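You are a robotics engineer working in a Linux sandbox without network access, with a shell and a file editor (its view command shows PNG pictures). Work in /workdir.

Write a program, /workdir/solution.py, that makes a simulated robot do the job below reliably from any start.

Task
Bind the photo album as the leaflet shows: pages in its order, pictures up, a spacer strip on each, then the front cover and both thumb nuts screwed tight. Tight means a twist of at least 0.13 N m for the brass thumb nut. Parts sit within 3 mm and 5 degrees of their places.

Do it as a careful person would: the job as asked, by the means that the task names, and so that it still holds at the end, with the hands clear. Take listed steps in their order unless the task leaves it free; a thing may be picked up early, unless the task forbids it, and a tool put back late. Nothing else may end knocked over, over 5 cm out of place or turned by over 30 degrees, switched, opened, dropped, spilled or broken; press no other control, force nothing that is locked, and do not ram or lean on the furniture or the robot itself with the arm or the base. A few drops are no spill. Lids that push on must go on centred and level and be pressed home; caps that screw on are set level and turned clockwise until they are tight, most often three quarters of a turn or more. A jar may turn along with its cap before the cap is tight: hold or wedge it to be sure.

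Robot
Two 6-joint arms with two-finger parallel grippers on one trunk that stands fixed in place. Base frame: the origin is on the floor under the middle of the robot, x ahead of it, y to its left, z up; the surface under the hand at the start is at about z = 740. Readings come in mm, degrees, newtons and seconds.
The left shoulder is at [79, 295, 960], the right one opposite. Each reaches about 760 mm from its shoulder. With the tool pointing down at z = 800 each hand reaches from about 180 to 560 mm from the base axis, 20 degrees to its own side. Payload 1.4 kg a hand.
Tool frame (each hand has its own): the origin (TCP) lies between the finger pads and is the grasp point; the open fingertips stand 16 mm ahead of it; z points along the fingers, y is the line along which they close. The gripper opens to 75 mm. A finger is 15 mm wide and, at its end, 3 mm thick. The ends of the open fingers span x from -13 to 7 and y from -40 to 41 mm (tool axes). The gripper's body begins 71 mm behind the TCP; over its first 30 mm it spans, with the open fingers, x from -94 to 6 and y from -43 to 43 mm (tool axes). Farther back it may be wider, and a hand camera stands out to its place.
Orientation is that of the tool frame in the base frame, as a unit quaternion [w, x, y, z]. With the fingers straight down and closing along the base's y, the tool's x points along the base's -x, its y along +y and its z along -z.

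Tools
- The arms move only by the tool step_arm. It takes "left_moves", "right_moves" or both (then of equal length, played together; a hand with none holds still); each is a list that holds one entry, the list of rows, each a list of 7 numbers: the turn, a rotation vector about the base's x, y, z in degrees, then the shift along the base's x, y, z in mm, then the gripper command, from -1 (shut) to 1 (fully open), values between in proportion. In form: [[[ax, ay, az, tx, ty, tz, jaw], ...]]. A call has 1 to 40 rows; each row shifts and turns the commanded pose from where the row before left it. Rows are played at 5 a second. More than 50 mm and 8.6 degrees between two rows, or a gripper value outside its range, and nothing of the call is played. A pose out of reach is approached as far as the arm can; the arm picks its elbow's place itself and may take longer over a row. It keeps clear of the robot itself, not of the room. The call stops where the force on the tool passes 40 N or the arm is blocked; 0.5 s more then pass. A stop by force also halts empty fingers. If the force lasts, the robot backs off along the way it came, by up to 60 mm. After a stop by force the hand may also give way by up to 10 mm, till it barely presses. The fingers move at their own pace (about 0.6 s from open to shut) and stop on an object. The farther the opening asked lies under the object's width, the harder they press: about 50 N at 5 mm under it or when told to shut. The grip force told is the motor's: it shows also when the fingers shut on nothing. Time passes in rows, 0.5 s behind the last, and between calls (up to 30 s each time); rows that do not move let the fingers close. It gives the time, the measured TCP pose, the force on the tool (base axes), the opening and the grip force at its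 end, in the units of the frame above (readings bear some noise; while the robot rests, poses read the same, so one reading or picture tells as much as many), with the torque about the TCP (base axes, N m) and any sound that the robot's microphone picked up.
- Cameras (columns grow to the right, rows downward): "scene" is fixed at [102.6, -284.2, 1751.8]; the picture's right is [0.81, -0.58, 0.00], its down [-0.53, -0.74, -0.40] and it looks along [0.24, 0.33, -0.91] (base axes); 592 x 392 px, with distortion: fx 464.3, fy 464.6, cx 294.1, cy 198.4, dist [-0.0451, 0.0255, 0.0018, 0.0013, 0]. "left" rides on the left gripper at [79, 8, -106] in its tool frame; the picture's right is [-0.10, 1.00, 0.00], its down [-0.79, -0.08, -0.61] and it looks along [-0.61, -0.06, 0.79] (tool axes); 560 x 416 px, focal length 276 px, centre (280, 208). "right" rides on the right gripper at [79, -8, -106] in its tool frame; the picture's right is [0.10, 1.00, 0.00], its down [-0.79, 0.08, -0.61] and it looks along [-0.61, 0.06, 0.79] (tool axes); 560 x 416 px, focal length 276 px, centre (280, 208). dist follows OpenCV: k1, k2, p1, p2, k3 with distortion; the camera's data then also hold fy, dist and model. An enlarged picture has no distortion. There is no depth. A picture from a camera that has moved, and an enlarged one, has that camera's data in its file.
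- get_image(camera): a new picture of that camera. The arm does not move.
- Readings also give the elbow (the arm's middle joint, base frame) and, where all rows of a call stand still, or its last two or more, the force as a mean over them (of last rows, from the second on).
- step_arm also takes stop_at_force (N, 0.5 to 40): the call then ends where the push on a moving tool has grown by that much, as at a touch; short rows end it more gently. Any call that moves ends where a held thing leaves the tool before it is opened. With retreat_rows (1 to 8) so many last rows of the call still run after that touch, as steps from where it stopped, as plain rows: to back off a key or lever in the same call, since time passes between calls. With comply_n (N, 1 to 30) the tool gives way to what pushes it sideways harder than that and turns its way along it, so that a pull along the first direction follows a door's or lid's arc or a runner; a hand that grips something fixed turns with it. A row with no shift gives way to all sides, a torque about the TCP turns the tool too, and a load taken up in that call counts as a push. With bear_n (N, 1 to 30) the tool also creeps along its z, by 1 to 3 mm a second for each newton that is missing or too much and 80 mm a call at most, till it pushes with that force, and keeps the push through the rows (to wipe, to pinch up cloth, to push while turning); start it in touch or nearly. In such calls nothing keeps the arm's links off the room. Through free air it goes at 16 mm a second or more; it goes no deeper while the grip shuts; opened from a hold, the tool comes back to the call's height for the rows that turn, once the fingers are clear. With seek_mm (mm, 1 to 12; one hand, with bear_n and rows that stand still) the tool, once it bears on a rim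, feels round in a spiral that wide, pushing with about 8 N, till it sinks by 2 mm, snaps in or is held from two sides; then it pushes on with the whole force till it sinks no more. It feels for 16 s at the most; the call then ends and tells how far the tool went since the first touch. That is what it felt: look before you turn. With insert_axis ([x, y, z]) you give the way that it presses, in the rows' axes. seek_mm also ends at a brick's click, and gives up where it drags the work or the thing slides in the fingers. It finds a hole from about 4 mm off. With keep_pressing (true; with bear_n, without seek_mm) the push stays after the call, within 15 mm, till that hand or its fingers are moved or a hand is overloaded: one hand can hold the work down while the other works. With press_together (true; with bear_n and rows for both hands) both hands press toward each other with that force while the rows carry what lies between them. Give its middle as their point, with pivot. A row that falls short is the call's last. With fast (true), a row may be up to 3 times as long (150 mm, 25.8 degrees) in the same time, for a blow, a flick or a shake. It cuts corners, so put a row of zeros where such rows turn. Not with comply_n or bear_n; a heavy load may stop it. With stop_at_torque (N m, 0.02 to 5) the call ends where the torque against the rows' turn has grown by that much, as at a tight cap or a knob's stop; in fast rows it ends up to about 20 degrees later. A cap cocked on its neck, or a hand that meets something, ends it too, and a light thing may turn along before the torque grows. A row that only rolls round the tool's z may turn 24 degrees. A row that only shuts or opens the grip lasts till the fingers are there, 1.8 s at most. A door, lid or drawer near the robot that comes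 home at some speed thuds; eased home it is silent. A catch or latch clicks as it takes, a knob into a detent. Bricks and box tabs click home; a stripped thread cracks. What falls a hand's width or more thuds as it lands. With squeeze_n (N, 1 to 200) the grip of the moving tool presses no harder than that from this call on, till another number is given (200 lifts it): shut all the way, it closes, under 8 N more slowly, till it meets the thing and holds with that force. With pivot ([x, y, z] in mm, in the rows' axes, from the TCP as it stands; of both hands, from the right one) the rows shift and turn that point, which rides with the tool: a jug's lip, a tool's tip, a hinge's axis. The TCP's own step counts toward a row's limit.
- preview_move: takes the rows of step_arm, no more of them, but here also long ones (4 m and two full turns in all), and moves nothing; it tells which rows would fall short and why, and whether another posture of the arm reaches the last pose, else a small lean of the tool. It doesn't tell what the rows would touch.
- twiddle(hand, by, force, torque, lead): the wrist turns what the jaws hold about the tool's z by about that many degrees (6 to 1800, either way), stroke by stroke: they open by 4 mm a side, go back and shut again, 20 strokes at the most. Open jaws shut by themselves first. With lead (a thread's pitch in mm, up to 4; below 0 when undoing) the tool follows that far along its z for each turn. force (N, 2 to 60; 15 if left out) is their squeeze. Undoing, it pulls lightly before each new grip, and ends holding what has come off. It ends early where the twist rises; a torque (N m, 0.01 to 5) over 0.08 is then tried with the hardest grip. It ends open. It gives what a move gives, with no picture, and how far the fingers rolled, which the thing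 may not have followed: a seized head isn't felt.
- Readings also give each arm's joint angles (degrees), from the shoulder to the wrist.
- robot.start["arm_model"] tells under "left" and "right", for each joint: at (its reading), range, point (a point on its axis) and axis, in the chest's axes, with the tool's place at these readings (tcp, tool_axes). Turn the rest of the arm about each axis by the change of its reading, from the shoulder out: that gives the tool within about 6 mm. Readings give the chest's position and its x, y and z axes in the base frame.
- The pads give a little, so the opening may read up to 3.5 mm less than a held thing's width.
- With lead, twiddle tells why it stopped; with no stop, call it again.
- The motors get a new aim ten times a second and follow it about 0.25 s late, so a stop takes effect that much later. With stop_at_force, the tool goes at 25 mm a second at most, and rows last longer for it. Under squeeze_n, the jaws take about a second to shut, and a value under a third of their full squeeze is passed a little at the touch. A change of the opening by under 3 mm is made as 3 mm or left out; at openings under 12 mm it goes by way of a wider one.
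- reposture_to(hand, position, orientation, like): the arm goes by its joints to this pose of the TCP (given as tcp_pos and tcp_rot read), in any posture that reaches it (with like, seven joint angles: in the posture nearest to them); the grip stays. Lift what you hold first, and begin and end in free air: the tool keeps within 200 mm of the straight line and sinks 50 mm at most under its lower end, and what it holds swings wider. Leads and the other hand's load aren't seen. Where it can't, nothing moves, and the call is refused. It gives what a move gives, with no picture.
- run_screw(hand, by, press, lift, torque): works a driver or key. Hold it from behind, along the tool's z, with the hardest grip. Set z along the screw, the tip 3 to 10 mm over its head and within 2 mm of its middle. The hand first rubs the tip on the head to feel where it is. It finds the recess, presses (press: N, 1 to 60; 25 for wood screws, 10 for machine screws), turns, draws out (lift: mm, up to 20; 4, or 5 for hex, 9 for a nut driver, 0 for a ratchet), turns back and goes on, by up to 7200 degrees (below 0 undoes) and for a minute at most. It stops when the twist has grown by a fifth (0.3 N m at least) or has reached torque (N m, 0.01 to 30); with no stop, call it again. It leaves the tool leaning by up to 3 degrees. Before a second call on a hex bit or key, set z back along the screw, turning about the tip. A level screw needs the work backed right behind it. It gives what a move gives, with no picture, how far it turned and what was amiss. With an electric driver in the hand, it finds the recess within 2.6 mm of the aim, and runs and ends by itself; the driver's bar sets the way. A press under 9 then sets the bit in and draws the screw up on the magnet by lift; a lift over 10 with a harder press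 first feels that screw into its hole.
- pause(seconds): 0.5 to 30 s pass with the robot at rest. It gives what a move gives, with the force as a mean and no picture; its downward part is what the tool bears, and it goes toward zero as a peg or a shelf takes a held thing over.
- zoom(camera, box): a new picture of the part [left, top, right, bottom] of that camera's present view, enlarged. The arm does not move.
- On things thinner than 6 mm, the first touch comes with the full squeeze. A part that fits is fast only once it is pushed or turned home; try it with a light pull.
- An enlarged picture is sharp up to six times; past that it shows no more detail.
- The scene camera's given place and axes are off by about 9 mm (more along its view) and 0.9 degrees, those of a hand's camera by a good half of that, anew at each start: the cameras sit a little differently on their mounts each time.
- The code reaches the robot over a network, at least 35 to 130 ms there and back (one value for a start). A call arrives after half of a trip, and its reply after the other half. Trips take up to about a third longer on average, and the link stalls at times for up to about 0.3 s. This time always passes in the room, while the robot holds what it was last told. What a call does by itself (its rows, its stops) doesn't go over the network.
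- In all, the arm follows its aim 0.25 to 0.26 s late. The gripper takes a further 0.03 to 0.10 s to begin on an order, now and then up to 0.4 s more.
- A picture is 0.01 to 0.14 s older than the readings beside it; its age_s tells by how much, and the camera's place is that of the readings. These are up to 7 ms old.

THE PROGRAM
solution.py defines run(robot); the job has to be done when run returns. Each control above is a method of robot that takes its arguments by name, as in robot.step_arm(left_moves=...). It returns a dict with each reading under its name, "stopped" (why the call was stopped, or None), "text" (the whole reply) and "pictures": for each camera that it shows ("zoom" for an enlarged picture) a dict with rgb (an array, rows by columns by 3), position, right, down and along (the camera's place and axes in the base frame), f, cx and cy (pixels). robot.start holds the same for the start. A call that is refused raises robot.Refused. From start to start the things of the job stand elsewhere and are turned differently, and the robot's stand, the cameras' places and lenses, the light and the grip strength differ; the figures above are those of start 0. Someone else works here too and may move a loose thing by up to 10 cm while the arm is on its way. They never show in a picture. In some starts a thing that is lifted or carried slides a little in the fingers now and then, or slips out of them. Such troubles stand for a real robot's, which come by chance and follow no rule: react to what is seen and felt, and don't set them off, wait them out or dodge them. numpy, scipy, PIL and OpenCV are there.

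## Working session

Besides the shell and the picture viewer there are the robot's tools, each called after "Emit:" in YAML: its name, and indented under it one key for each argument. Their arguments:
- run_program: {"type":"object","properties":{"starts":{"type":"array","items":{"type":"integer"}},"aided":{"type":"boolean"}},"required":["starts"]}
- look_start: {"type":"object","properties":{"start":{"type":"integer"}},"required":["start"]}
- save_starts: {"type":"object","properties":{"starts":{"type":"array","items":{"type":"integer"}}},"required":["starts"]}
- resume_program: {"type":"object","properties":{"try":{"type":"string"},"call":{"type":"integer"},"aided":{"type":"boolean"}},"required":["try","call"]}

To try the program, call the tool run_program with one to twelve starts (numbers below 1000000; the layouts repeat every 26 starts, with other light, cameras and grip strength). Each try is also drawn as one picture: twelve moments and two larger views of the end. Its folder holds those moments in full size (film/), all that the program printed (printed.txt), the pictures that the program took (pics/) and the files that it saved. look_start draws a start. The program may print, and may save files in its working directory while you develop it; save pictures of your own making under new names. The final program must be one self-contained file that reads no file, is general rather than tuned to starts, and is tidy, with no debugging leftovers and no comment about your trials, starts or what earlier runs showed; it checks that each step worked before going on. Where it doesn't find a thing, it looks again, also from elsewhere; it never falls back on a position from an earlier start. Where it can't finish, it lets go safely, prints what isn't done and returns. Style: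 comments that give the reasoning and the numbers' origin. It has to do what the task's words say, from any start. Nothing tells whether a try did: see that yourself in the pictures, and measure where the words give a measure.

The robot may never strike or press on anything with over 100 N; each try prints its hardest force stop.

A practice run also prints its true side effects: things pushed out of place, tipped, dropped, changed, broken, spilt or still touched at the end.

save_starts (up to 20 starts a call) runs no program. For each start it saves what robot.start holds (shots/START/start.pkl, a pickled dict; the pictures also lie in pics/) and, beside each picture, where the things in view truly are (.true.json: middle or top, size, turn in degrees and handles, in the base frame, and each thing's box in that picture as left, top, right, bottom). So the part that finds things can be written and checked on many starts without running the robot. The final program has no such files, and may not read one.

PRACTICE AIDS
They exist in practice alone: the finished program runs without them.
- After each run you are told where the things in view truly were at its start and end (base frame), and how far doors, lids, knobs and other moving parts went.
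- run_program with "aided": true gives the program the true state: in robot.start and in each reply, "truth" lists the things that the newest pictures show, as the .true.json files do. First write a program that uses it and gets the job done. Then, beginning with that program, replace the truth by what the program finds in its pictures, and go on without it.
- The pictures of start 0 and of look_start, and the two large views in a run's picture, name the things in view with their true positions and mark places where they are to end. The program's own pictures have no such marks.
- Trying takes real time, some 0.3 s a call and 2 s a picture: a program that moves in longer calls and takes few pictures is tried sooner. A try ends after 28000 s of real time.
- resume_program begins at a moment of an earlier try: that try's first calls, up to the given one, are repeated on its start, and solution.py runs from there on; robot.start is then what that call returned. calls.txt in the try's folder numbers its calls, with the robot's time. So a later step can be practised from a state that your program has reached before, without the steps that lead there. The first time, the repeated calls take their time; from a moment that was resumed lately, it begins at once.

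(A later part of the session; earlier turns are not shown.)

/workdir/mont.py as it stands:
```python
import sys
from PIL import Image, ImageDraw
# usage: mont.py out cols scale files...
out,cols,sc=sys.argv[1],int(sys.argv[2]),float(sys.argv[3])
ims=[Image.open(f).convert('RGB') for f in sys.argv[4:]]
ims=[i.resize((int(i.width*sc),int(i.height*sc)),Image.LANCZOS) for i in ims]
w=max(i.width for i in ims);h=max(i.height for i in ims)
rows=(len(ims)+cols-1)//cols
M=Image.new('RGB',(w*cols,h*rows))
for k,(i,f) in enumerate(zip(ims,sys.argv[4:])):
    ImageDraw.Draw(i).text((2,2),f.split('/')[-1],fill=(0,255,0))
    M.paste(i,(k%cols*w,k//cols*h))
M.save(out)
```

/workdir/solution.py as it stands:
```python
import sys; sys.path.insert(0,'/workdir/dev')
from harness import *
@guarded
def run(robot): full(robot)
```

Emit:
run_program:
  starts: [104,105,106,107,108,109,110,112,119,123,125,126]

```text
start 104: the program ran to its end; ended at 1443 s after 618 calls; force stops 0; side effects: none; picture: runs/046_start104/film.png
truly, at the start (base frame, mm): pink album page middle [480.0, -215.0, 826.0], turned 90.0 degrees; brown spacer strip middle [455.0, 300.0, 760.0], turned -90.0 degrees; yellow album page middle [330.0, -146.0, 826.0], turned 90.0 degrees; brown spacer strip middle [455.0, 240.0, 760.0], turned -90.0 degrees; green album page middle [480.0, -285.0, 826.0], turned 90.0 degrees; brown spacer strip middle [455.0, 180.0, 760.0], turned -90.0 degrees; orange album page middle [480.0, -145.0, 826.0], turned 90.0 degrees; brown spacer strip middle [320.0, 305.0, 760.0], turned -90.0 degrees; purple album page middle [330.0, -216.0, 826.0], turned 90.0 degrees; brown spacer strip middle [320.0, 250.0, 760.0], turned -90.0 degrees; album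 front cover middle [330.0, -290.0, 826.0], turned -51.0 degrees; brass thumb nut middle [304.0, 193.0, 752.0], turned 75.0 degrees; brass thumb nut middle [293.0, 138.0, 752.0], turned -109.0 degrees; album back cover middle [435.0, 45.0, 802.0], turned -90.0 degrees; bookbinding project board middle [405.0, 0.0, 762.0], turned -90.0 degrees; keepsake box middle [415.0, -735.0, 755.0], turned -90.0 degrees
truly, at the end (base frame, mm): pink album page middle [435.0, 45.0, 787.0], turned -91.0 degrees; brown spacer strip middle [436.0, 110.0, 802.0], turned -91.0 degrees; yellow album page middle [435.0, 45.0, 792.0], turned -91.0 degrees; brown spacer strip middle [436.0, 108.0, 807.0], turned -91.0 degrees; green album page middle [435.0, 46.0, 797.0], turned -91.0 degrees; brown spacer strip middle [436.0, 110.0, 798.0], turned -91.0 degrees; orange album page middle [435.0, 46.0, 801.0], turned -91.0 degrees; brown spacer strip middle [436.0, 109.0, 788.0], turned -91.0 degrees; purple album page middle [435.0, 44.0, 806.0], turned -91.0 degrees; brown spacer strip middle [435.0, 108.0, 793.0], turned -90.0 degrees; album front cover middle [434.0, 45.0, 810.0], turned -92.0 degrees; brass thumb nut middle [403.0, 110.0, 817.0], turned 35.0 degrees; brass thumb nut middle [468.0, 108.0, 817.0], turned -150.0 degrees; folded red t-shirt middle [451.0, -737.0, 775.0], turned -89.0 degrees; keepsake box middle [415.0, -735.0, 755.0], turned -90.0 degrees; folded green t-shirt middle [458.0, -736.0, 754.0], turned -91.0 degrees

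start 105: the program ran to its end; ended at 1667 s after 683 calls; force stops 0; side effects: none; picture: runs/046_start105/film.png
truly, at the start (base frame, mm): pink album page middle [530.0, -266.0, 826.0], turned 90.0 degrees; brown spacer strip middle [505.0, 250.0, 760.0], turned -90.0 degrees; yellow album page middle [380.0, -196.0, 826.0], turned 90.0 degrees; brown spacer strip middle [505.0, 190.0, 760.0], turned -90.0 degrees; green album page middle [530.0, -336.0, 826.0], turned 90.0 degrees; brown spacer strip middle [505.0, 130.0, 760.0], turned -90.0 degrees; orange album page middle [530.0, -196.0, 826.0], turned 90.0 degrees; brown spacer strip middle [370.0, 255.0, 760.0], turned -90.0 degrees; purple album page middle [380.0, -266.0, 826.0], turned 90.0 degrees; brown spacer strip middle [370.0, 200.0, 760.0], turned -90.0 degrees; album front cover middle [380.0, -340.0, 826.0], turned -50.0 degrees; brass thumb nut middle [355.0, 135.0, 752.0], turned 90.0 degrees; brass thumb nut middle [355.0, 75.0, 752.0], turned 90.0 degrees; album back cover middle [485.0, -5.0, 802.0], turned -90.0 degrees; bookbinding project board middle [455.0, -50.0, 762.0], turned -90.0 degrees
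truly, at the end (base frame, mm): pink album page middle [484.0, -5.0, 787.0], turned -91.0 degrees; brown spacer strip middle [486.0, 59.0, 802.0], turned -91.0 degrees; yellow album page middle [485.0, -5.0, 792.0], turned -91.0 degrees; brown spacer strip middle [485.0, 59.0, 807.0], turned -90.0 degrees; green album page middle [484.0, -6.0, 797.0], turned -91.0 degrees; brown spacer strip middle [485.0, 59.0, 798.0], turned -91.0 degrees; orange album page middle [484.0, -5.0, 801.0], turned -91.0 degrees; brown spacer strip middle [486.0, 58.0, 788.0], turned -91.0 degrees; purple album page middle [485.0, -5.0, 806.0], turned -90.0 degrees; brown spacer strip middle [485.0, 59.0, 793.0], turned -91.0 degrees; album front cover middle [485.0, -5.0, 810.0], turned -90.0 degrees; brass thumb nut middle [519.0, 58.0, 817.0], turned 17.0 degrees; brass thumb nut middle [453.0, 59.0, 817.0], turned 15.0 degrees

start 106: the program ran to its end; ended at 1716 s after 825 calls; force stops 0; side effects: none; picture: runs/046_start106/film.png
truly, at the start (base frame, mm): pink album page middle [580.0, -215.0, 826.0], turned 90.0 degrees; brown spacer strip middle [555.0, 300.0, 760.0], turned -90.0 degrees; yellow album page middle [430.0, -146.0, 826.0], turned 90.0 degrees; brown spacer strip middle [555.0, 240.0, 760.0], turned -90.0 degrees; green album page middle [580.0, -285.0, 826.0], turned 90.0 degrees; brown spacer strip middle [555.0, 180.0, 760.0], turned -90.0 degrees; orange album page middle [580.0, -145.0, 826.0], turned 90.0 degrees; brown spacer strip middle [420.0, 305.0, 760.0], turned -90.0 degrees; purple album page middle [430.0, -216.0, 826.0], turned 90.0 degrees; brown spacer strip middle [420.0, 250.0, 760.0], turned -90.0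 degrees; album front cover middle [430.0, -290.0, 826.0], turned -50.0 degrees; brass thumb nut middle [405.0, 185.0, 752.0], turned 90.0 degrees; brass thumb nut middle [405.0, 125.0, 752.0], turned 90.0 degrees; keepsake box middle [515.0, -735.0, 755.0], turned -90.0 degrees
truly, at the end (base frame, mm): pink album page middle [535.0, 44.0, 787.0], turned -90.0 degrees; brown spacer strip middle [535.0, 108.0, 802.0], turned -90.0 degrees; yellow album page middle [536.0, 44.0, 792.0], turned -90.0 degrees; brown spacer strip middle [535.0, 109.0, 807.0], turned -90.0 degrees; green album page middle [535.0, 44.0, 797.0], turned -90.0 degrees; orange album page middle [535.0, 44.0, 801.0], turned -90.0 degrees; purple album page middle [535.0, 43.0, 806.0], turned -90.0 degrees; album front cover middle [535.0, 43.0, 810.0], turned -90.0 degrees; brass thumb nut middle [405.0, 185.0, 752.0], turned 90.0 degrees; brass thumb nut middle [568.0, 108.0, 817.0], turned 56.0 degrees; album back cover middle [535.0, 44.0, 802.0], turned -90.0 degrees; bookbinding project board middle [505.0, -1.0, 762.0], turned -90.0 degrees; photo album leaflet middle [850.0, 23.0, 873.0], turned -91.0 degrees
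FAILED Trouble('no further thumb nut is to be found')

start 107: the program ran to its end; ended at 1571 s after 666 calls; force stops 0; side effects: none; picture: runs/046_start107/film.png
truly, at the start (base frame, mm): pink album page middle [480.0, -165.0, 826.0], turned 90.0 degrees; brown spacer strip middle [455.0, 350.0, 760.0], turned -90.0 degrees; yellow album page middle [330.0, -96.0, 826.0], turned 90.0 degrees; brown spacer strip middle [455.0, 290.0, 760.0], turned -90.0 degrees; green album page middle [480.0, -235.0, 826.0], turned 90.0 degrees; brown spacer strip middle [455.0, 230.0, 760.0], turned -90.0 degrees; orange album page middle [480.0, -95.0, 826.0], turned 90.0 degrees; brown spacer strip middle [320.0, 355.0, 760.0], turned -90.0 degrees; purple album page middle [330.0, -166.0, 826.0], turned 90.0 degrees; brown spacer strip middle [320.0, 300.0, 760.0], turned -90.0 degrees; album front cover middle [330.0, -240.0, 826.0], turned -49.0 degrees; brass thumb nut middle [305.0, 235.0, 752.0], turned 90.0 degrees; brass thumb nut middle [318.0, 161.0, 752.0], turned -103.0 degrees; album back cover middle [435.0, 95.0, 802.0], turned -90.0 degrees; bookbinding project board middle [405.0, 50.0, 762.0], turned -90.0 degrees; folded red t-shirt middle [451.0, -687.0, 775.0], turned -89.0 degrees
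truly, at the end (base frame, mm): pink album page middle [435.0, 96.0, 787.0], turned -90.0 degrees; brown spacer strip middle [435.0, 159.0, 798.0], turned -90.0 degrees; yellow album page middle [434.0, 96.0, 792.0], turned -90.0 degrees; brown spacer strip middle [435.0, 159.0, 807.0], turned -90.0 degrees; green album page middle [435.0, 96.0, 797.0], turned -90.0 degrees; brown spacer strip middle [435.0, 160.0, 802.0], turned -91.0 degrees; orange album page middle [435.0, 95.0, 801.0], turned -90.0 degrees; brown spacer strip middle [435.0, 159.0, 788.0], turned -91.0 degrees; purple album page middle [434.0, 95.0, 806.0], turned -90.0 degrees; brown spacer strip middle [436.0, 160.0, 793.0], turned -90.0 degrees; album front cover middle [434.0, 96.0, 810.0], turned -91.0 degrees; brass thumb nut middle [403.0, 160.0, 817.0], turned 20.0 degrees; brass thumb nut middle [468.0, 159.0, 817.0], turned -179.0 degrees; folded red t-shirt middle [451.0, -687.0, 775.0], turned -89.0 degrees; keepsake box middle [415.0, -685.0, 755.0], turned -90.0 degrees; folded green t-shirt middle [458.0, -686.0, 754.0], turned -91.0 degrees

start 108: the program ran to its end; ended at 1512 s after 602 calls; force stops 0; side effects: none; picture: runs/046_start108/film.png
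truly, at the start (base frame, mm): pink album page middle [530.0, -216.0, 826.0], turned 90.0 degrees; brown spacer strip middle [505.0, 300.0, 760.0], turned -90.0 degrees; yellow album page middle [380.0, -146.0, 826.0], turned 90.0 degrees; brown spacer strip middle [505.0, 240.0, 760.0], turned -90.0 degrees; green album page middle [530.0, -286.0, 826.0], turned 90.0 degrees; brown spacer strip middle [505.0, 180.0, 760.0], turned -90.0 degrees; orange album page middle [530.0, -146.0, 826.0], turned 90.0 degrees; brown spacer strip middle [370.0, 305.0, 760.0], turned -90.0 degrees; purple album page middle [380.0, -216.0, 826.0], turned 90.0 degrees; brown spacer strip middle [370.0, 250.0, 760.0], turned -90.0 degrees; album front cover middle [380.0, -290.0, 826.0], turned -48.0 degrees; brass thumb nut middle [355.0, 185.0, 752.0], turned 90.0 degrees; brass thumb nut middle [373.0, 125.0, 752.0], turned 110.0 degrees; album back cover middle [485.0, 45.0, 802.0], turned -90.0 degrees; bookbinding project board middle [455.0, 0.0, 762.0], turned -90.0 degrees; keepsake box middle [465.0, -735.0, 755.0], turned -90.0 degrees
truly, at the end (base frame, mm): pink album page middle [484.0, 44.0, 787.0], turned -91.0 degrees; brown spacer strip middle [486.0, 108.0, 798.0], turned -91.0 degrees; yellow album page middle [485.0, 45.0, 792.0], turned -91.0 degrees; brown spacer strip middle [485.0, 108.0, 807.0], turned -90.0 degrees; green album page middle [485.0, 44.0, 797.0], turned -91.0 degrees; brown spacer strip middle [486.0, 108.0, 802.0], turned -91.0 degrees; orange album page middle [485.0, 44.0, 801.0], turned -91.0 degrees; brown spacer strip middle [486.0, 108.0, 788.0], turned -91.0 degrees; purple album page middle [484.0, 44.0, 806.0], turned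 -91.0 degrees; brown spacer strip middle [485.0, 108.0, 793.0], turned -91.0 degrees; album front cover middle [485.0, 44.0, 810.0], turned -90.0 degrees; brass thumb nut middle [519.0, 108.0, 817.0], turned 6.0 degrees; brass thumb nut middle [453.0, 109.0, 817.0], turned 33.0 degrees; keepsake box middle [465.0, -735.0, 755.0], turned -90.0 degrees; folded red t-shirt middle [500.0, -737.0, 775.0], turned -89.0 degrees

start 109: the program ran to its end; ended at 1666 s after 667 calls; force stops 0; side effects: none; picture: runs/046_start109/film.png
truly, at the start (base frame, mm): pink album page middle [580.0, -265.0, 826.0], turned 90.0 degrees; brown spacer strip middle [555.0, 250.0, 760.0], turned -90.0 degrees; yellow album page middle [430.0, -196.0, 826.0], turned 90.0 degrees; brown spacer strip middle [555.0, 190.0, 760.0], turned -90.0 degrees; green album page middle [580.0, -335.0, 826.0], turned 90.0 degrees; brown spacer strip middle [555.0, 130.0, 760.0], turned -90.0 degrees; orange album page middle [580.0, -195.0, 826.0], turned 90.0 degrees; brown spacer strip middle [420.0, 255.0, 760.0], turned -90.0 degrees; purple album page middle [430.0, -266.0, 826.0], turned 90.0 degrees; brown spacer strip middle [420.0, 200.0, 760.0], turned -90.0 degrees; album front cover middle [430.0, -340.0, 826.0], turned -50.0 degrees; brass thumb nut middle [405.0, 135.0, 752.0], turned 90.0 degrees; brass thumb nut middle [405.0, 75.0, 752.0], turned 90.0 degrees
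truly, at the end (base frame, mm): pink album page middle [534.0, -5.0, 787.0], turned -91.0 degrees; brown spacer strip middle [536.0, 58.0, 802.0], turned -91.0 degrees; yellow album page middle [535.0, -5.0, 792.0], turned -91.0 degrees; brown spacer strip middle [536.0, 58.0, 807.0], turned -91.0 degrees; green album page middle [536.0, -5.0, 797.0], turned -90.0 degrees; brown spacer strip middle [535.0, 59.0, 798.0], turned -90.0 degrees; orange album page middle [535.0, -5.0, 801.0], turned -90.0 degrees; brown spacer strip middle [536.0, 59.0, 788.0], turned -91.0 degrees; purple album page middle [535.0, -6.0, 806.0], turned -91.0 degrees; brown spacer strip middle [536.0, 59.0, 793.0], turned -90.0 degrees; album front cover middle [535.0, -6.0, 810.0], turned -91.0 degrees; brass thumb nut middle [503.0, 59.0, 817.0], turned 18.0 degrees; brass thumb nut middle [569.0, 58.0, 817.0], turned 15.0 degrees

start 110: the program ran to its end; ended at 1615 s after 678 calls; force stops 0; side effects: none; picture: runs/046_start110/film.png
truly, at the start (base frame, mm): pink album page middle [580.0, -216.0, 826.0], turned 90.0 degrees; brown spacer strip middle [555.0, 300.0, 760.0], turned -90.0 degrees; yellow album page middle [430.0, -146.0, 826.0], turned 90.0 degrees; brown spacer strip middle [555.0, 240.0, 760.0], turned -90.0 degrees; green album page middle [580.0, -286.0, 826.0], turned 90.0 degrees; brown spacer strip middle [555.0, 180.0, 760.0], turned -90.0 degrees; orange album page middle [580.0, -146.0, 826.0], turned 90.0 degrees; brown spacer strip middle [420.0, 305.0, 760.0], turned -90.0 degrees; purple album page middle [430.0, -216.0, 826.0], turned 90.0 degrees; brown spacer strip middle [420.0, 250.0, 760.0], turned -90.0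 degrees; album front cover middle [430.0, -290.0, 826.0], turned -50.0 degrees; brass thumb nut middle [405.0, 185.0, 752.0], turned 90.0 degrees; brass thumb nut middle [405.0, 125.0, 752.0], turned 90.0 degrees; album back cover middle [535.0, 45.0, 802.0], turned -90.0 degrees; bookbinding project board middle [505.0, 0.0, 762.0], turned -90.0 degrees
truly, at the end (base frame, mm): pink album page middle [535.0, 45.0, 787.0], turned -91.0 degrees; brown spacer strip middle [535.0, 109.0, 802.0], turned -91.0 degrees; yellow album page middle [535.0, 45.0, 792.0], turned -91.0 degrees; brown spacer strip middle [535.0, 109.0, 807.0], turned -91.0 degrees; green album page middle [534.0, 45.0, 797.0], turned -91.0 degrees; brown spacer strip middle [535.0, 109.0, 798.0], turned -91.0 degrees; orange album page middle [534.0, 45.0, 801.0], turned -91.0 degrees; brown spacer strip middle [535.0, 109.0, 788.0], turned -91.0 degrees; purple album page middle [534.0, 45.0, 806.0], turned -91.0 degrees; brown spacer strip middle [535.0, 109.0, 793.0], turned -91.0 degrees; album front cover middle [534.0, 46.0, 810.0], turned -91.0 degrees; brass thumb nut middle [503.0, 109.0, 817.0], turned 20.0 degrees; brass thumb nut middle [569.0, 109.0, 817.0], turned 13.0 degrees

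start 112: the program ran to its end; ended at 1797 s after 667 calls; force stops 0; side effects: none; picture: runs/046_start112/film.png
truly, at the start (base frame, mm): pink album page middle [580.0, -316.0, 826.0], turned 90.0 degrees; brown spacer strip middle [555.0, 200.0, 760.0], turned -90.0 degrees; yellow album page middle [430.0, -246.0, 826.0], turned 90.0 degrees; brown spacer strip middle [555.0, 140.0, 760.0], turned -90.0 degrees; green album page middle [580.0, -386.0, 826.0], turned 90.0 degrees; brown spacer strip middle [555.0, 80.0, 760.0], turned -90.0 degrees; orange album page middle [580.0, -246.0, 826.0], turned 90.0 degrees; brown spacer strip middle [420.0, 205.0, 760.0], turned -90.0 degrees; purple album page middle [430.0, -316.0, 826.0], turned 90.0 degrees; brown spacer strip middle [420.0, 150.0, 760.0], turned -90.0 degrees; album front cover middle [430.0, -390.0, 826.0], turned -50.0 degrees; brass thumb nut middle [405.0, 85.0, 752.0], turned 90.0 degrees; brass thumb nut middle [405.0, 25.0, 752.0], turned 90.0 degrees; album back cover middle [535.0, -55.0, 802.0], turned -90.0 degrees; bookbinding project board middle [505.0, -100.0, 762.0], turned -90.0 degrees
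truly, at the end (base frame, mm): pink album page middle [534.0, -56.0, 787.0], turned -91.0 degrees; brown spacer strip middle [536.0, 9.0, 798.0], turned -90.0 degrees; yellow album page middle [535.0, -55.0, 792.0], turned -91.0 degrees; brown spacer strip middle [537.0, 8.0, 807.0], turned -91.0 degrees; green album page middle [535.0, -55.0, 797.0], turned -91.0 degrees; brown spacer strip middle [536.0, 8.0, 802.0], turned -91.0 degrees; orange album page middle [535.0, -56.0, 801.0], turned -91.0 degrees; brown spacer strip middle [536.0, 8.0, 788.0], turned -91.0 degrees; purple album page middle [535.0, -56.0, 806.0], turned -91.0 degrees; brown spacer strip middle [536.0, 9.0, 793.0], turned -91.0 degrees; album front cover middle [536.0, -56.0, 810.0], turned -91.0 degrees; brass thumb nut middle [569.0, 8.0, 817.0], turned 18.0 degrees; brass thumb nut middle [503.0, 9.0, 817.0], turned 16.0 degrees

start 119: the program ran to its end; ended at 1532 s after 660 calls; force stops 0; side effects: none; picture: runs/046_start119/film.png
truly, at the start (base frame, mm): pink album page middle [530.0, -166.0, 826.0], turned 90.0 degrees; brown spacer strip middle [505.0, 350.0, 760.0], turned -90.0 degrees; yellow album page middle [380.0, -96.0, 826.0], turned 90.0 degrees; brown spacer strip middle [505.0, 290.0, 760.0], turned -90.0 degrees; green album page middle [530.0, -236.0, 826.0], turned 90.0 degrees; brown spacer strip middle [505.0, 230.0, 760.0], turned -90.0 degrees; orange album page middle [530.0, -96.0, 826.0], turned 90.0 degrees; brown spacer strip middle [370.0, 355.0, 760.0], turned -90.0 degrees; purple album page middle [380.0, -166.0, 826.0], turned 90.0 degrees; brown spacer strip middle [370.0, 300.0, 760.0], turned -90.0 degrees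; album front cover middle [380.0, -240.0, 826.0], turned -50.0 degrees; brass thumb nut middle [355.0, 235.0, 752.0], turned 90.0 degrees; brass thumb nut middle [355.0, 175.0, 752.0], turned 90.0 degrees; album back cover middle [485.0, 95.0, 802.0], turned -90.0 degrees; bookbinding project board middle [455.0, 50.0, 762.0], turned -90.0 degrees; keepsake box middle [465.0, -685.0, 755.0], turned -90.0 degrees
truly, at the end (base frame, mm): pink album page middle [485.0, 95.0, 787.0], turned -91.0 degrees; brown spacer strip middle [485.0, 159.0, 807.0], turned -90.0 degrees; yellow album page middle [485.0, 95.0, 792.0], turned -91.0 degrees; brown spacer strip middle [486.0, 159.0, 788.0], turned -91.0 degrees; green album page middle [485.0, 95.0, 797.0], turned -91.0 degrees; brown spacer strip middle [485.0, 159.0, 793.0], turned -91.0 degrees; orange album page middle [485.0, 95.0, 801.0], turned -91.0 degrees; brown spacer strip middle [486.0, 158.0, 802.0], turned -90.0 degrees; purple album page middle [485.0, 94.0, 806.0], turned -90.0 degrees; brown spacer strip middle [485.0, 159.0, 798.0], turned -91.0 degrees; album front cover middle [485.0, 95.0, 810.0], turned -90.0 degrees; brass thumb nut middle [519.0, 158.0, 817.0], turned 30.0 degrees; brass thumb nut middle [453.0, 159.0, 817.0], turned 35.0 degrees; keepsake box middle [465.0, -685.0, 755.0], turned -90.0 degrees; folded red t-shirt middle [500.0, -687.0, 775.0], turned -89.0 degrees; folded green t-shirt middle [508.0, -686.0, 754.0], turned -91.0 degrees

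start 123: the program ran to its end; ended at 1442 s after 618 calls; force stops 0; side effects: none; picture: runs/046_start123/film.png
truly, at the start (base frame, mm): pink album page middle [530.0, -115.0, 826.0], turned 90.0 degrees; brown spacer strip middle [505.0, 400.0, 760.0], turned -90.0 degrees; yellow album page middle [380.0, -46.0, 826.0], turned 90.0 degrees; brown spacer strip middle [505.0, 340.0, 760.0], turned -90.0 degrees; green album page middle [530.0, -185.0, 826.0], turned 90.0 degrees; brown spacer strip middle [505.0, 280.0, 760.0], turned -90.0 degrees; orange album page middle [530.0, -45.0, 826.0], turned 90.0 degrees; brown spacer strip middle [370.0, 405.0, 760.0], turned -90.0 degrees; purple album page middle [380.0, -116.0, 826.0], turned 90.0 degrees; brown spacer strip middle [370.0, 350.0, 760.0], turned -90.0 degrees; album front cover middle [380.0, -190.0, 826.0], turned -50.0 degrees; brass thumb nut middle [355.0, 285.0, 752.0], turned 90.0 degrees; brass thumb nut middle [355.0, 225.0, 752.0], turned 90.0 degrees; album back cover middle [485.0, 145.0, 802.0], turned -90.0 degrees; bookbinding project board middle [455.0, 100.0, 762.0], turned -90.0 degrees; keepsake box middle [465.0, -635.0, 755.0], turned -90.0 degrees
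truly, at the end (base frame, mm): pink album page middle [485.0, 145.0, 787.0], turned -91.0 degrees; brown spacer strip middle [485.0, 209.0, 802.0], turned -91.0 degrees; yellow album page middle [485.0, 145.0, 792.0], turned -91.0 degrees; brown spacer strip middle [485.0, 209.0, 793.0], turned -91.0 degrees; green album page middle [485.0, 145.0, 797.0], turned -91.0 degrees; brown spacer strip middle [485.0, 209.0, 788.0], turned -91.0 degrees; orange album page middle [484.0, 145.0, 801.0], turned -91.0 degrees; brown spacer strip middle [485.0, 209.0, 798.0], turned -91.0 degrees; purple album page middle [485.0, 145.0, 806.0], turned -91.0 degrees; brown spacer strip middle [486.0, 209.0, 807.0], turned -90.0 degrees; album front cover middle [485.0, 145.0, 810.0], turned -90.0 degrees; brass thumb nut middle [519.0, 209.0, 817.0], turned 34.0 degrees; brass thumb nut middle [453.0, 209.0, 817.0], turned 31.0 degrees; keepsake box middle [465.0, -635.0, 755.0], turned -90.0 degrees; folded red t-shirt middle [501.0, -637.0, 775.0], turned -89.0 degrees; toy cube middle [327.0, -735.0, 761.0], turned -78.0 degrees

start 125: the program ran to its end; ended at 1605 s after 695 calls; force stops 0; side effects: none; picture: runs/046_start125/film.png
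truly, at the start (base frame, mm): pink album page middle [580.0, -165.0, 826.0], turned 90.0 degrees; brown spacer strip middle [555.0, 350.0, 760.0], turned -90.0 degrees; yellow album page middle [430.0, -96.0, 826.0], turned 90.0 degrees; brown spacer strip middle [555.0, 290.0, 760.0], turned -90.0 degrees; green album page middle [580.0, -235.0, 826.0], turned 90.0 degrees; brown spacer strip middle [555.0, 230.0, 760.0], turned -90.0 degrees; orange album page middle [580.0, -95.0, 826.0], turned 90.0 degrees; brown spacer strip middle [420.0, 355.0, 760.0], turned -90.0 degrees; purple album page middle [430.0, -166.0, 826.0], turned 90.0 degrees; brown spacer strip middle [420.0, 300.0, 760.0], turned -90.0 degrees; album front cover middle [430.0, -240.0, 826.0], turned -50.0 degrees; brass thumb nut middle [405.0, 235.0, 752.0], turned 90.0 degrees; brass thumb nut middle [405.0, 175.0, 752.0], turned 90.0 degrees; album back cover middle [535.0, 95.0, 802.0], turned -90.0 degrees; bookbinding project board middle [505.0, 50.0, 762.0], turned -90.0 degrees; keepsake box middle [515.0, -685.0, 755.0], turned -90.0 degrees
truly, at the end (base frame, mm): pink album page middle [534.0, 95.0, 787.0], turned -91.0 degrees; brown spacer strip middle [535.0, 159.0, 807.0], turned -91.0 degrees; yellow album page middle [535.0, 95.0, 792.0], turned -91.0 degrees; brown spacer strip middle [535.0, 159.0, 788.0], turned -91.0 degrees; green album page middle [535.0, 95.0, 797.0], turned -91.0 degrees; brown spacer strip middle [536.0, 159.0, 793.0], turned -91.0 degrees; orange album page middle [535.0, 95.0, 801.0], turned -91.0 degrees; brown spacer strip middle [536.0, 159.0, 802.0], turned -91.0 degrees; purple album page middle [535.0, 95.0, 806.0], turned -91.0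 degrees; brown spacer strip middle [536.0, 159.0, 798.0], turned -91.0 degrees; album front cover middle [535.0, 95.0, 810.0], turned -91.0 degrees; brass thumb nut middle [569.0, 158.0, 817.0], turned 17.0 degrees; brass thumb nut middle [503.0, 159.0, 817.0], turned 26.0 degrees; keepsake box middle [515.0, -685.0, 755.0], turned -90.0 degrees; toy cube middle [377.0, -785.0, 761.0], turned -78.0 degrees; folded red t-shirt middle [551.0, -687.0, 775.0], turned -89.0 degrees

start 126: the program ran to its end; ended at 1727 s after 732 calls; force stops 0; side effects: none; picture: runs/046_start126/film.png
truly, at the start (base frame, mm): pink album page middle [580.0, -216.0, 826.0], turned 90.0 degrees; brown spacer strip middle [555.0, 300.0, 760.0], turned -90.0 degrees; yellow album page middle [430.0, -146.0, 826.0], turned 90.0 degrees; brown spacer strip middle [555.0, 240.0, 760.0], turned -90.0 degrees; green album page middle [580.0, -286.0, 826.0], turned 90.0 degrees; brown spacer strip middle [555.0, 180.0, 760.0], turned -90.0 degrees; orange album page middle [580.0, -146.0, 826.0], turned 90.0 degrees; brown spacer strip middle [420.0, 305.0, 760.0], turned -90.0 degrees; purple album page middle [430.0, -216.0, 826.0], turned 90.0 degrees; brown spacer strip middle [420.0, 250.0, 760.0], turned -90.0 degrees; album front cover middle [430.0, -290.0, 826.0], turned -50.0 degrees; brass thumb nut middle [405.0, 185.0, 752.0], turned 90.0 degrees; brass thumb nut middle [405.0, 125.0, 752.0], turned 90.0 degrees
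truly, at the end (base frame, mm): pink album page middle [536.0, 45.0, 787.0], turned -91.0 degrees; brown spacer strip middle [536.0, 109.0, 802.0], turned -91.0 degrees; yellow album page middle [535.0, 45.0, 792.0], turned -91.0 degrees; brown spacer strip middle [536.0, 109.0, 807.0], turned -91.0 degrees; green album page middle [535.0, 45.0, 797.0], turned -91.0 degrees; brown spacer strip middle [536.0, 109.0, 798.0], turned -91.0 degrees; orange album page middle [535.0, 45.0, 801.0], turned -91.0 degrees; brown spacer strip middle [536.0, 109.0, 788.0], turned -90.0 degrees; purple album page middle [535.0, 45.0, 806.0], turned -91.0 degrees; brown spacer strip middle [537.0, 109.0, 793.0], turned -91.0 degrees; album front cover middle [535.0, 45.0, 810.0], turned -91.0 degrees; brass thumb nut middle [503.0, 109.0, 817.0], turned 17.0 degrees; brass thumb nut middle [569.0, 109.0, 817.0], turned 13.0 degrees
```

```bash
cd /workdir && dev/R 046 9
```

```text
#### 046_start104 14 steps, calls: 52 28 34 20 33 30 51 20 49 19 53 17 95 100 15 
! short ['stopped in row 9 (left hand): the held thing left the tool; the commanded pose is now the measured one']
tight [.19 .17 .1 .36 .35 .27] .06
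tight [.17 .28 .29 .29] .06
tight [.19 .24 .28 .3] .06
DONE
#### 046_start105 14 steps, calls: 51 20 38 18 62 21 34 22 38 27 62 21 127 124 14 
tight [.31 .23 .32] .08
tight [.23 .27 .31] .05
tight [.28 .25 .23] .08
! short ['left hand out of reach, approached as far as the arm can: row 12 (row 12: joint 4 at its end (1 is at the shoulder); short by 5.0 mm and 1.0
Trying again, as the left arm stopped: it cannot go as far.
! short ['left hand out of reach, approached as far as the arm can: row 3 (row 3: joint 4 at its end (1 is at the shoulder); short by 5.0 mm and .0 de
DONE
#### 046_start106 12 steps, calls: 51 28 53 139 51 21 42 22 90 39 44 19 
Trying again, as the left arm stopped: it cannot go as far.
Trying again, as the yellow page does not go onto the posts.
 seen [.73 .77 .15 .31] 2 seen [.73 .85 .19 .57] 5 seen [.79 .91 .11 .47] 7Trying again, as the purple page is not to be seen well in the hand.
! hangs 6.354702715659037
! short ['stopped in row 9 (left hand): the held thing left the tool; the commanded pose is now the measured one']
Looking again, as the thumb nut is not on its post.
Looking again, as the thumb nut is no longer where it was.
lib.Lost: the thumb nut is no longer where it was
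lib.Trouble: no further thumb nut is to be found
#### 046_start107 14 steps, calls: 51 28 40 50 31 23 34 18 43 21 35 23 135 94 38 
 seen [.92 .92 .2 .54] 2 seen [.93 .9 .2 .4] 5 seen [.93 .9 .2 .38] 7Trying again, as the yellow page is not to be seen well in the hand.
! board slid [-2.16 -11.47 .89 .01 -.45 .15]
 seen [.88 .32 .04 .53] 2! board slid [.37 11.23 .38 .15 -.15 -.07]
! short ['stopped in row 3 (left hand): the held thing left the tool; the commanded pose is now the measured one']
tight [.19 .18 .22 .35 .38] .05
tight [.21 .21 .24] .05
! short ['stopped in row 9 (left hand): the held thing left the tool; the commanded pose is now the measured one']
tight [.19 .31 .4 .34] .05
DONE
#### 046_start108 14 steps, calls: 50 20 46 20 44 20 36 18 48 17 38 20 122 87 14 
! hangs 6.186447810231825
tight [.28 .31 .26] .06
tight [.17 .22 .32 .43] .05
tight [.34 .34 .52] .06
DONE
#### 046_start109 14 steps, calls: 50 28 57 18 34 22 43 18 51 17 37 17 147 111 15 
 seen [.3 .71 .67 .81] 2 seen [.23 .69 .63 .77] 5 seen [.21 .5 .84 .68] 7Trying again, as the spacer strip is not to be seen well in the hand.
tight [.28 .24 .11 .18 .32 .17 .18 .19 .17 .29 .25 .3] .09
tight [.33 .28 .36] .06
tight [.16 .25 .33 .21] .09
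DONE
#### 046_start110 14 steps, calls: 52 34 42 22 37 18 56 18 45 21 51 19 141 104 16 
 seen [.75 .7 .39] 2 seen [.73 .69 .31] 5 seen [.74 .89 .24] 7Trying again, as the pink page is not to be seen well in the hand.
tight [.18 .22 .19 .15 .24 .29 .32] .08
! short ['stopped in row 9 (left hand): the held thing left the tool; the commanded pose is now the measured one']
tight [.2 .28 .34] .06
tight [.21 .15 .24 .29 .32] .08
DONE
#### 046_start112 14 steps, calls: 49 18 31 22 40 20 31 22 28 17 35 17 160 161 14 
tight [.2 .2 .18 .2 .16 .28 .33 .25] .08
! short ['stopped in row 9 (left hand): the held thing left the tool; the commanded pose is now the measured one']
tight [.13 .2 .21 .26 .37] .07
tight [.21 .23 .24] .08
DONE
#### 046_start119 14 steps, calls: 51 42 37 18 44 19 40 20 33 39 46 21 120 100 28 
 seen [.87 .64 .48] 1.0 seen [.87 .63 .45] 3.0 seen [.8 .62 .47] 7Trying again, as the pink page is not to be seen well in the hand.
 seen [.74 .72 .43 .52] 1.0 seen [.74 .95 .48 .54] 3.0 seen [.72 .92 .48 .58] 7Trying again, as the purple page is not to be seen well in the hand.
! short ['stopped in row 6 (left hand): the held thing left the tool; the commanded pose is now the measured one']
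tight [.15 .3 .28 .29] .06
! short ['stopped in row 7 (left hand): the held thing left the tool; the commanded pose is now the measured one']
tight [-.01 . .02 .03 .11 .19 .21 .06 .25 .34 .31] .06
tight [.13 .34 .32 .15 .21 .37 .26] .06
DONE
#### 046_start123 14 steps, calls: 51 18 33 22 43 21 38 20 48 23 41 17 121 96 24 
! short ['stopped in row 4 (left hand): the held thing left the tool; the commanded pose is now the measured one']
tight [.11 .22 .24 .28] .06
tight [.24 .26 .13 .23 .29 .34] .06
tight [.23 .32 .22] .06
DONE
#### 046_start125 14 steps, calls: 51 18 43 18 39 18 32 18 47 22 42 19 192 120 14 
tight [.16 .26 .35 .3] .07
Looking again, as the thumb nut is no longer where it was.
tight [.2 .31 .34 .3] .06
tight [.23 .32 .28] .07
DONE
#### 046_start126 14 steps, calls: 51 22 34 20 49 21 70 24 59 17 58 25 153 112 15 
 seen [.48 .69 .9 .93] 1.0 seen [.49 .66 .9 .91] 3.0 seen [.47 .63 .92 .91] 7Trying again, as the spacer strip is not to be seen well in the hand.
tight [.2 .29 .08 .15 .17 .24 .24 .32] .08
! short ['stopped in row 6 (left hand): the held thing left the tool; the commanded pose is now the measured one']
tight [.2 .21 .35 .32] .05
tight [.17 .42 .3 .42] .08
DONE
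```

```bash
cd /workdir && dev/L 046_start106 | sed -n '/== 11/,/Traceback/p' | cut -c1-130 | awk '/^stroke/{n++; if(n>2 && n<13)next} {print}'; grep '^spot' runs/046_start106/log.txt | tail -4;  dev/L 046_start106 | sed -n '/== 2 /,/== 3/p' | cut -c1-140 | sed -n '3,18p'
```

```text
== 11 the farther thumb nut 599
 grip miss [2.62 -1.24 4.79] grip miss [-.64 .28 -.56]opening thumb nut 20.9
watch [.96 .85 .91] [-.71 63.99 785.] .39 [49. -247. 182.]
 seen [.85 .95 .71 .93] 2 in hand [-2.75 -.14 14.03] seen [.83 .84 .76 .92] 1.0 miss [-2.39 -.48 -3.53 -.45 -.3 .31]
 seen [.82 .93 .7 .91] 1.0 miss [.7 -.1 .28 -.42 .05 -.18]
 seen [.76 .93 .61 .95] 1.0 down [2.5 -1.16 -.18] [.22] [1.2 -.1 3.1]
 seen [.84 .93 .65 .96] 1.0 miss [-.54 .36 .58 -.42 .5 .1]
 seen [.77 .92 .49 .94] 1.0 down [2.81 -1.34 -.24] [.22] [1.3 -.9 2.9]
 seen [.83 .93 .67 .93] 1.0 miss [.58 .53 -.07 -.04 .55 -.22]
 seen [.84 .92 .73 .91] 1.0 down [1.94 -.99 -.28] [.1] [1.7 .3 3.2]
 seen [.84 .94 .83 .93] 1.0 miss [1.18 .13 2.29 .09 1. .26]
 seen [.85 .82 .84 .88] 1.0 miss [-1.78 .13 -2.47 -.08 .7 .33]
 seen [.83 .94 .79 .94] 1.0 miss [1.3 -1.35 .77 .16 .3 -.16]
 seen [.8 .94 .81 .94] 1.0 miss [1.81 -.28 2.44 .07 -.36 -.26]
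 seen [.84 .88 .83 .89] 1.0 miss [-1.82 .24 -1.88 .03 .28 .39]
 seen [.8 .84 .8 .94] 1.0 miss [.59 .21 -.12 -.08 .05 -.06]
 seen [.8 .88 .92 .91] 1.0 down [2.14 -1.48 -.34] [-.23] [1.1 -1.5 2.]
 seen [.85 .9 .83 .91] 1.0 miss [-1.43 -1.49 -1.25 .08 .84 .18]
 seen [.79 .93 .79 .91] 1.0 miss [2.33 .27 3.33 .32 .08 -.24]
 seen [.83 .9 .82 .91] 1.0 miss [-.82 1.31 -.04 . -.17 .07]
 seen [.82 .89 .84 .89] 1.0 miss [-1.42 -.56 -2.26 -.24 .21 .52]
 seen [.79 .9 .84 .91] 1.0 miss [-.62 -.54 -.44 .03 .13 .18]
 seen [.78 .85 .83 .89] 1.0 down [-.08 .56 -4.68] [.45] [1.3 1.1 .5]
stroke -4.8 [.06 .09 .09] [-4.5 -.3 -1.] 20.9
stroke -5.2 [.03 .08 .12] [-5.8 .4 -2.2] 20.5
stroke -9.3 [.06 .1 .16] [-7.4 1.1 -1.1] 20.9
stroke -9.7 [.08 .06 -.] [6. -.7 2.1] 20.9
stroke -10.0 [.08 .05 .09] [.4 -.4 -.3] 20.5
stroke -10.4 [.05 .1 .15] [-4.9 .6 -1.] 20.5
! short ['stopped in row 9 (left hand): the held thing left the tool; the commanded pose is now the measured one']
stroke -10.5 [.14 .34] [.2 . -1.] .0
Looking again, as the thumb nut is not on its post.
Looking again, as the thumb nut is no longer where it was.
Traceback (most recent call last):
spot thumb nut [ 89.93  40.08 746.96] 0 0.58
spot thumb nut [-128.4   147.25  758.46] 0 0.53
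spot thumb nut [ 28.81  66.09 823.13] 0 0.49
spot thumb nut [-126.16  142.53  758.43] 0 0.54
in rack .86 [-1.19 -.14 -.01 -2.44 . .07]
opening yellow page 4.0
watch [.95 .95 .9] [-.81 64. 785.] .17 [-2. 106. 231.]
! short ['left hand out of reach, approached as far as the arm can: row 13 (row 13: joint 4 at its end (1 is at the shoulder); short by 10.0
Trying again, as the left arm stopped: it cannot go as far.
 seen [.36 .04 .03 .04] 2 seen [.76 .41 .89 .74] 5 in hand [42.04 .12 118.58] seen [.74 .36 .9 .91] 1.0 miss [1.16 -.95 2.28 .31 -.24 .01]
 seen [.74 .36 .89 .91] 1.0 miss [.34 .04 2.07 .38 -.42 -.16]
 seen [.73 .36 .9 .92] 1.0 down [.35 1.7 3.7 .28 2.62 6.36] [.26 .17] [.1 .6 3.]
 seen [.7 .36 .95 .94] 1.0 down [-.34 2.62 3.96 -.4 3.79 6.47] [1.03 1.22] [-.5 -.3 2.]
 seen [.74 .46 .94 .91] 1.0 miss [-2.01 1.01 4.16 1.11 -.37 .53]
 seen [.75 .47 .95 .92] 1.0 miss [.99 .32 3.23 .23 -.3 -.01]
 seen [.75 .47 .96 .92] 1.0 miss [.92 .06 3.38 .26 -.49 -.39]
 seen [.73 .47 .96 .92] 1.0 miss [1.09 -.72 3.29 .44 -.47 -.01]
 seen [.73 .46 .96 .89] 1.0 miss [.93 -.49 3.98 .25 -.5 .1]
 seen [.73 .46 .96 .92] 1.0 miss [.67 -.44 3.39 .32 -.5 -.31]
 seen [.74 .47 .96 .71] 1.0 down [1.64 1.23 4.13 1.6 1.86 6.45] [-.33 -.58] [-.6 .2 4.2]
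```

```bash
cd /workdir && f(){ awk -v a=$2 -v b=$3 '$1>=a && $1<=b' runs/046_start$1/fits.txt | grep board | sed -E "s/ +/ /g; s/\[ /[/g; s/ \]/]/g; s/([^0-9])0\./\1./g; s/\['[^]]*\]//" | cut -c1-150 | head -${4:-5}; echo; }; f 107 124 135; f 110 57 66; f 119 56 70 6
```

```text
127 101  [.94 .76] [1.12 1.96 -.11 .08 .23 .04]
128 102  [.94 .87 .91] [-.11 .11 . . . .02] [.26 -.01 .01 .01 .01 .2] [-.58 -.61 .96 .08 -.07 .04]
130 103  [.89 .74 . .44] [-3.26 13.06 -5.59 -.69 -.72 .15] [-.08 -.06 . . . -.01] [-.17 -.11 .01 . -. -.04] [.11 -.1 .04 -.01 -.01 .01]
131 104  [.95 .] [-.32 .97 .07 .08 -.01 .04]
132 105  [.93 .95 . .5] [-3.6 13.33 -5.18 -1.1 -.58 .09] [-.04 -.01 . . . -.] [-.07 -.02 -. . -. -.01] [.11 .51 1.4 -.08 .02 .01]

60 63  [.95 .97] [.2 .38 .42 .1 -.04 .2]
61 64  [.96 .94] [-.01 .34 . . . .05] [-.2 .36 .39 .01 -.04 .02]
63 65  [.75 .7 .39] [.14 .99 -.38 -.55 -.48 -.06] [.19 .73 . . . .01] [-.03 -.26 -.18 .03 -. .]
64 66  [.92 .56] [-.76 -.37 .59 .24 -.13 .05]
65 67  [.73 .69 .31] [.09 .59 -.4 -.53 -.8 .29] [.04 .14 . . . -.01] [.37 -.49 .36 .16 .04 .21]

59 44  [.9 .96] [-.26 .67 -.82 -.14 -.02 .1]
60 45  [.9 .97] [-.04 .35 . . . .05] [-.14 .56 .26 -.05 -.02 .03]
62 46  [.83 .67 .45] [-2.59 -.5 -2.97 -1.02 -.13 .35] [-.21 .49 . . . .01] [-.01 -.11 -.07 .02 .02 -.]
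63 47  [.72 .69] [-3.21 1.24 -1.2 -.07 -.62 .09]
63 48  [.72 .74] [-3.89 .65 -1.16 .07 -.76 .14]
64 49  [.84 .64 .64] [-3.1 -.75 -4.21 -1.28 -.52 .61] [-.25 -.21 . . . -.01] [1.61 -.22 -.17 -.15 .42 .17]
```

```bash
cd /workdir && python mont.py v/a.png 2 0.85 runs/046_start107/o/0130_103a.jpg runs/046_start110/o/0063_65a.jpg runs/046_start119/o/0062_46a.jpg $(ls runs/046_start106/o/* | grep -F "$(awk '$1>430 && $1<470 && /purple/ && /board/{printf "%04d_%da",$1,$2; exit}' runs/046_start106/fits.txt)")
```

```text
(no output)
```

View /workdir/v/a.png

```bash
cd /workdir && python mont.py v/a.png 2 0.85 runs/046_start107/o/0130_103a.jpg runs/046_start110/o/0063_65a.jpg runs/046_start119/o/0060_45a.jpg runs/046_start119/o/0062_46a.jpg
```

```text
(no output)
```

View /workdir/v/a.png

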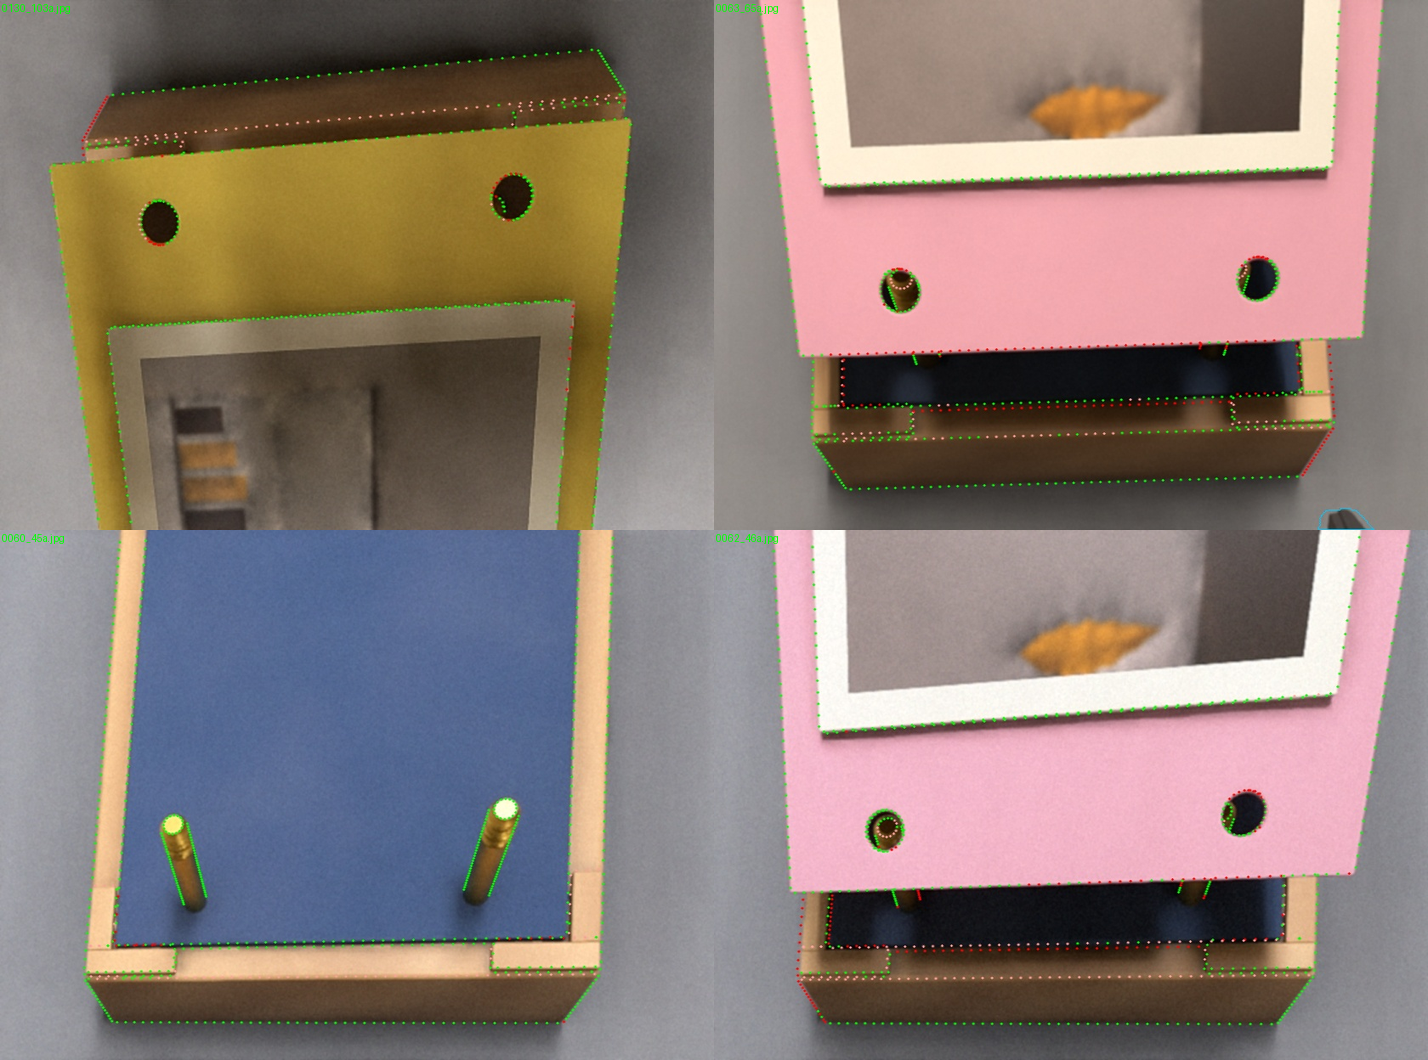

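```bash
cd /workdir; wc -l src/*; cat dev/build.py; cat dev/ed.py
```

```text
   90 src/a_geom.py
  128 src/b_kit.py
  241 src/c_vision.py
  188 src/d_arm.py
    5 src/doc.txt
  112 src/e_find.py
  347 src/f_rig.py
  143 src/g_survey.py
  163 src/h_take.py
  220 src/i_stack.py
  230 src/j_nuts.py
 1867 total
import glob,re
doc=open('/workdir/src/doc.txt').read()
out=doc+''.join(open(f).read() for f in sorted(glob.glob('/workdir/src/[a-z]_*.py')))
out=''.join(l for l in out.splitlines(True) if not l.strip().startswith('note('))
assert 'note(' not in out
compile(out,'s','exec')
open('/workdir/solution.py','w').write(out);print(len(out.splitlines()),'lines')
def sub(f,a,b):
    import glob
    f=glob.glob(f'/workdir/src/{f}_*.py')[0] if len(f)==1 else f
    s=open(f).read();assert s.count(a)==1,(f,s.count(a),a);open(f,'w').write(s.replace(a,b))
def cut(f,a,b,new):
    """replace from a up to (not including) b; b None = end"""
    import glob
    f=glob.glob(f'/workdir/src/{f}_*.py')[0]
    s=open(f).read();i=s.index(a);j=len(s) if b is None else s.index(b,i+1);open(f,'w').write(s[:i]+new+s[j:])
```

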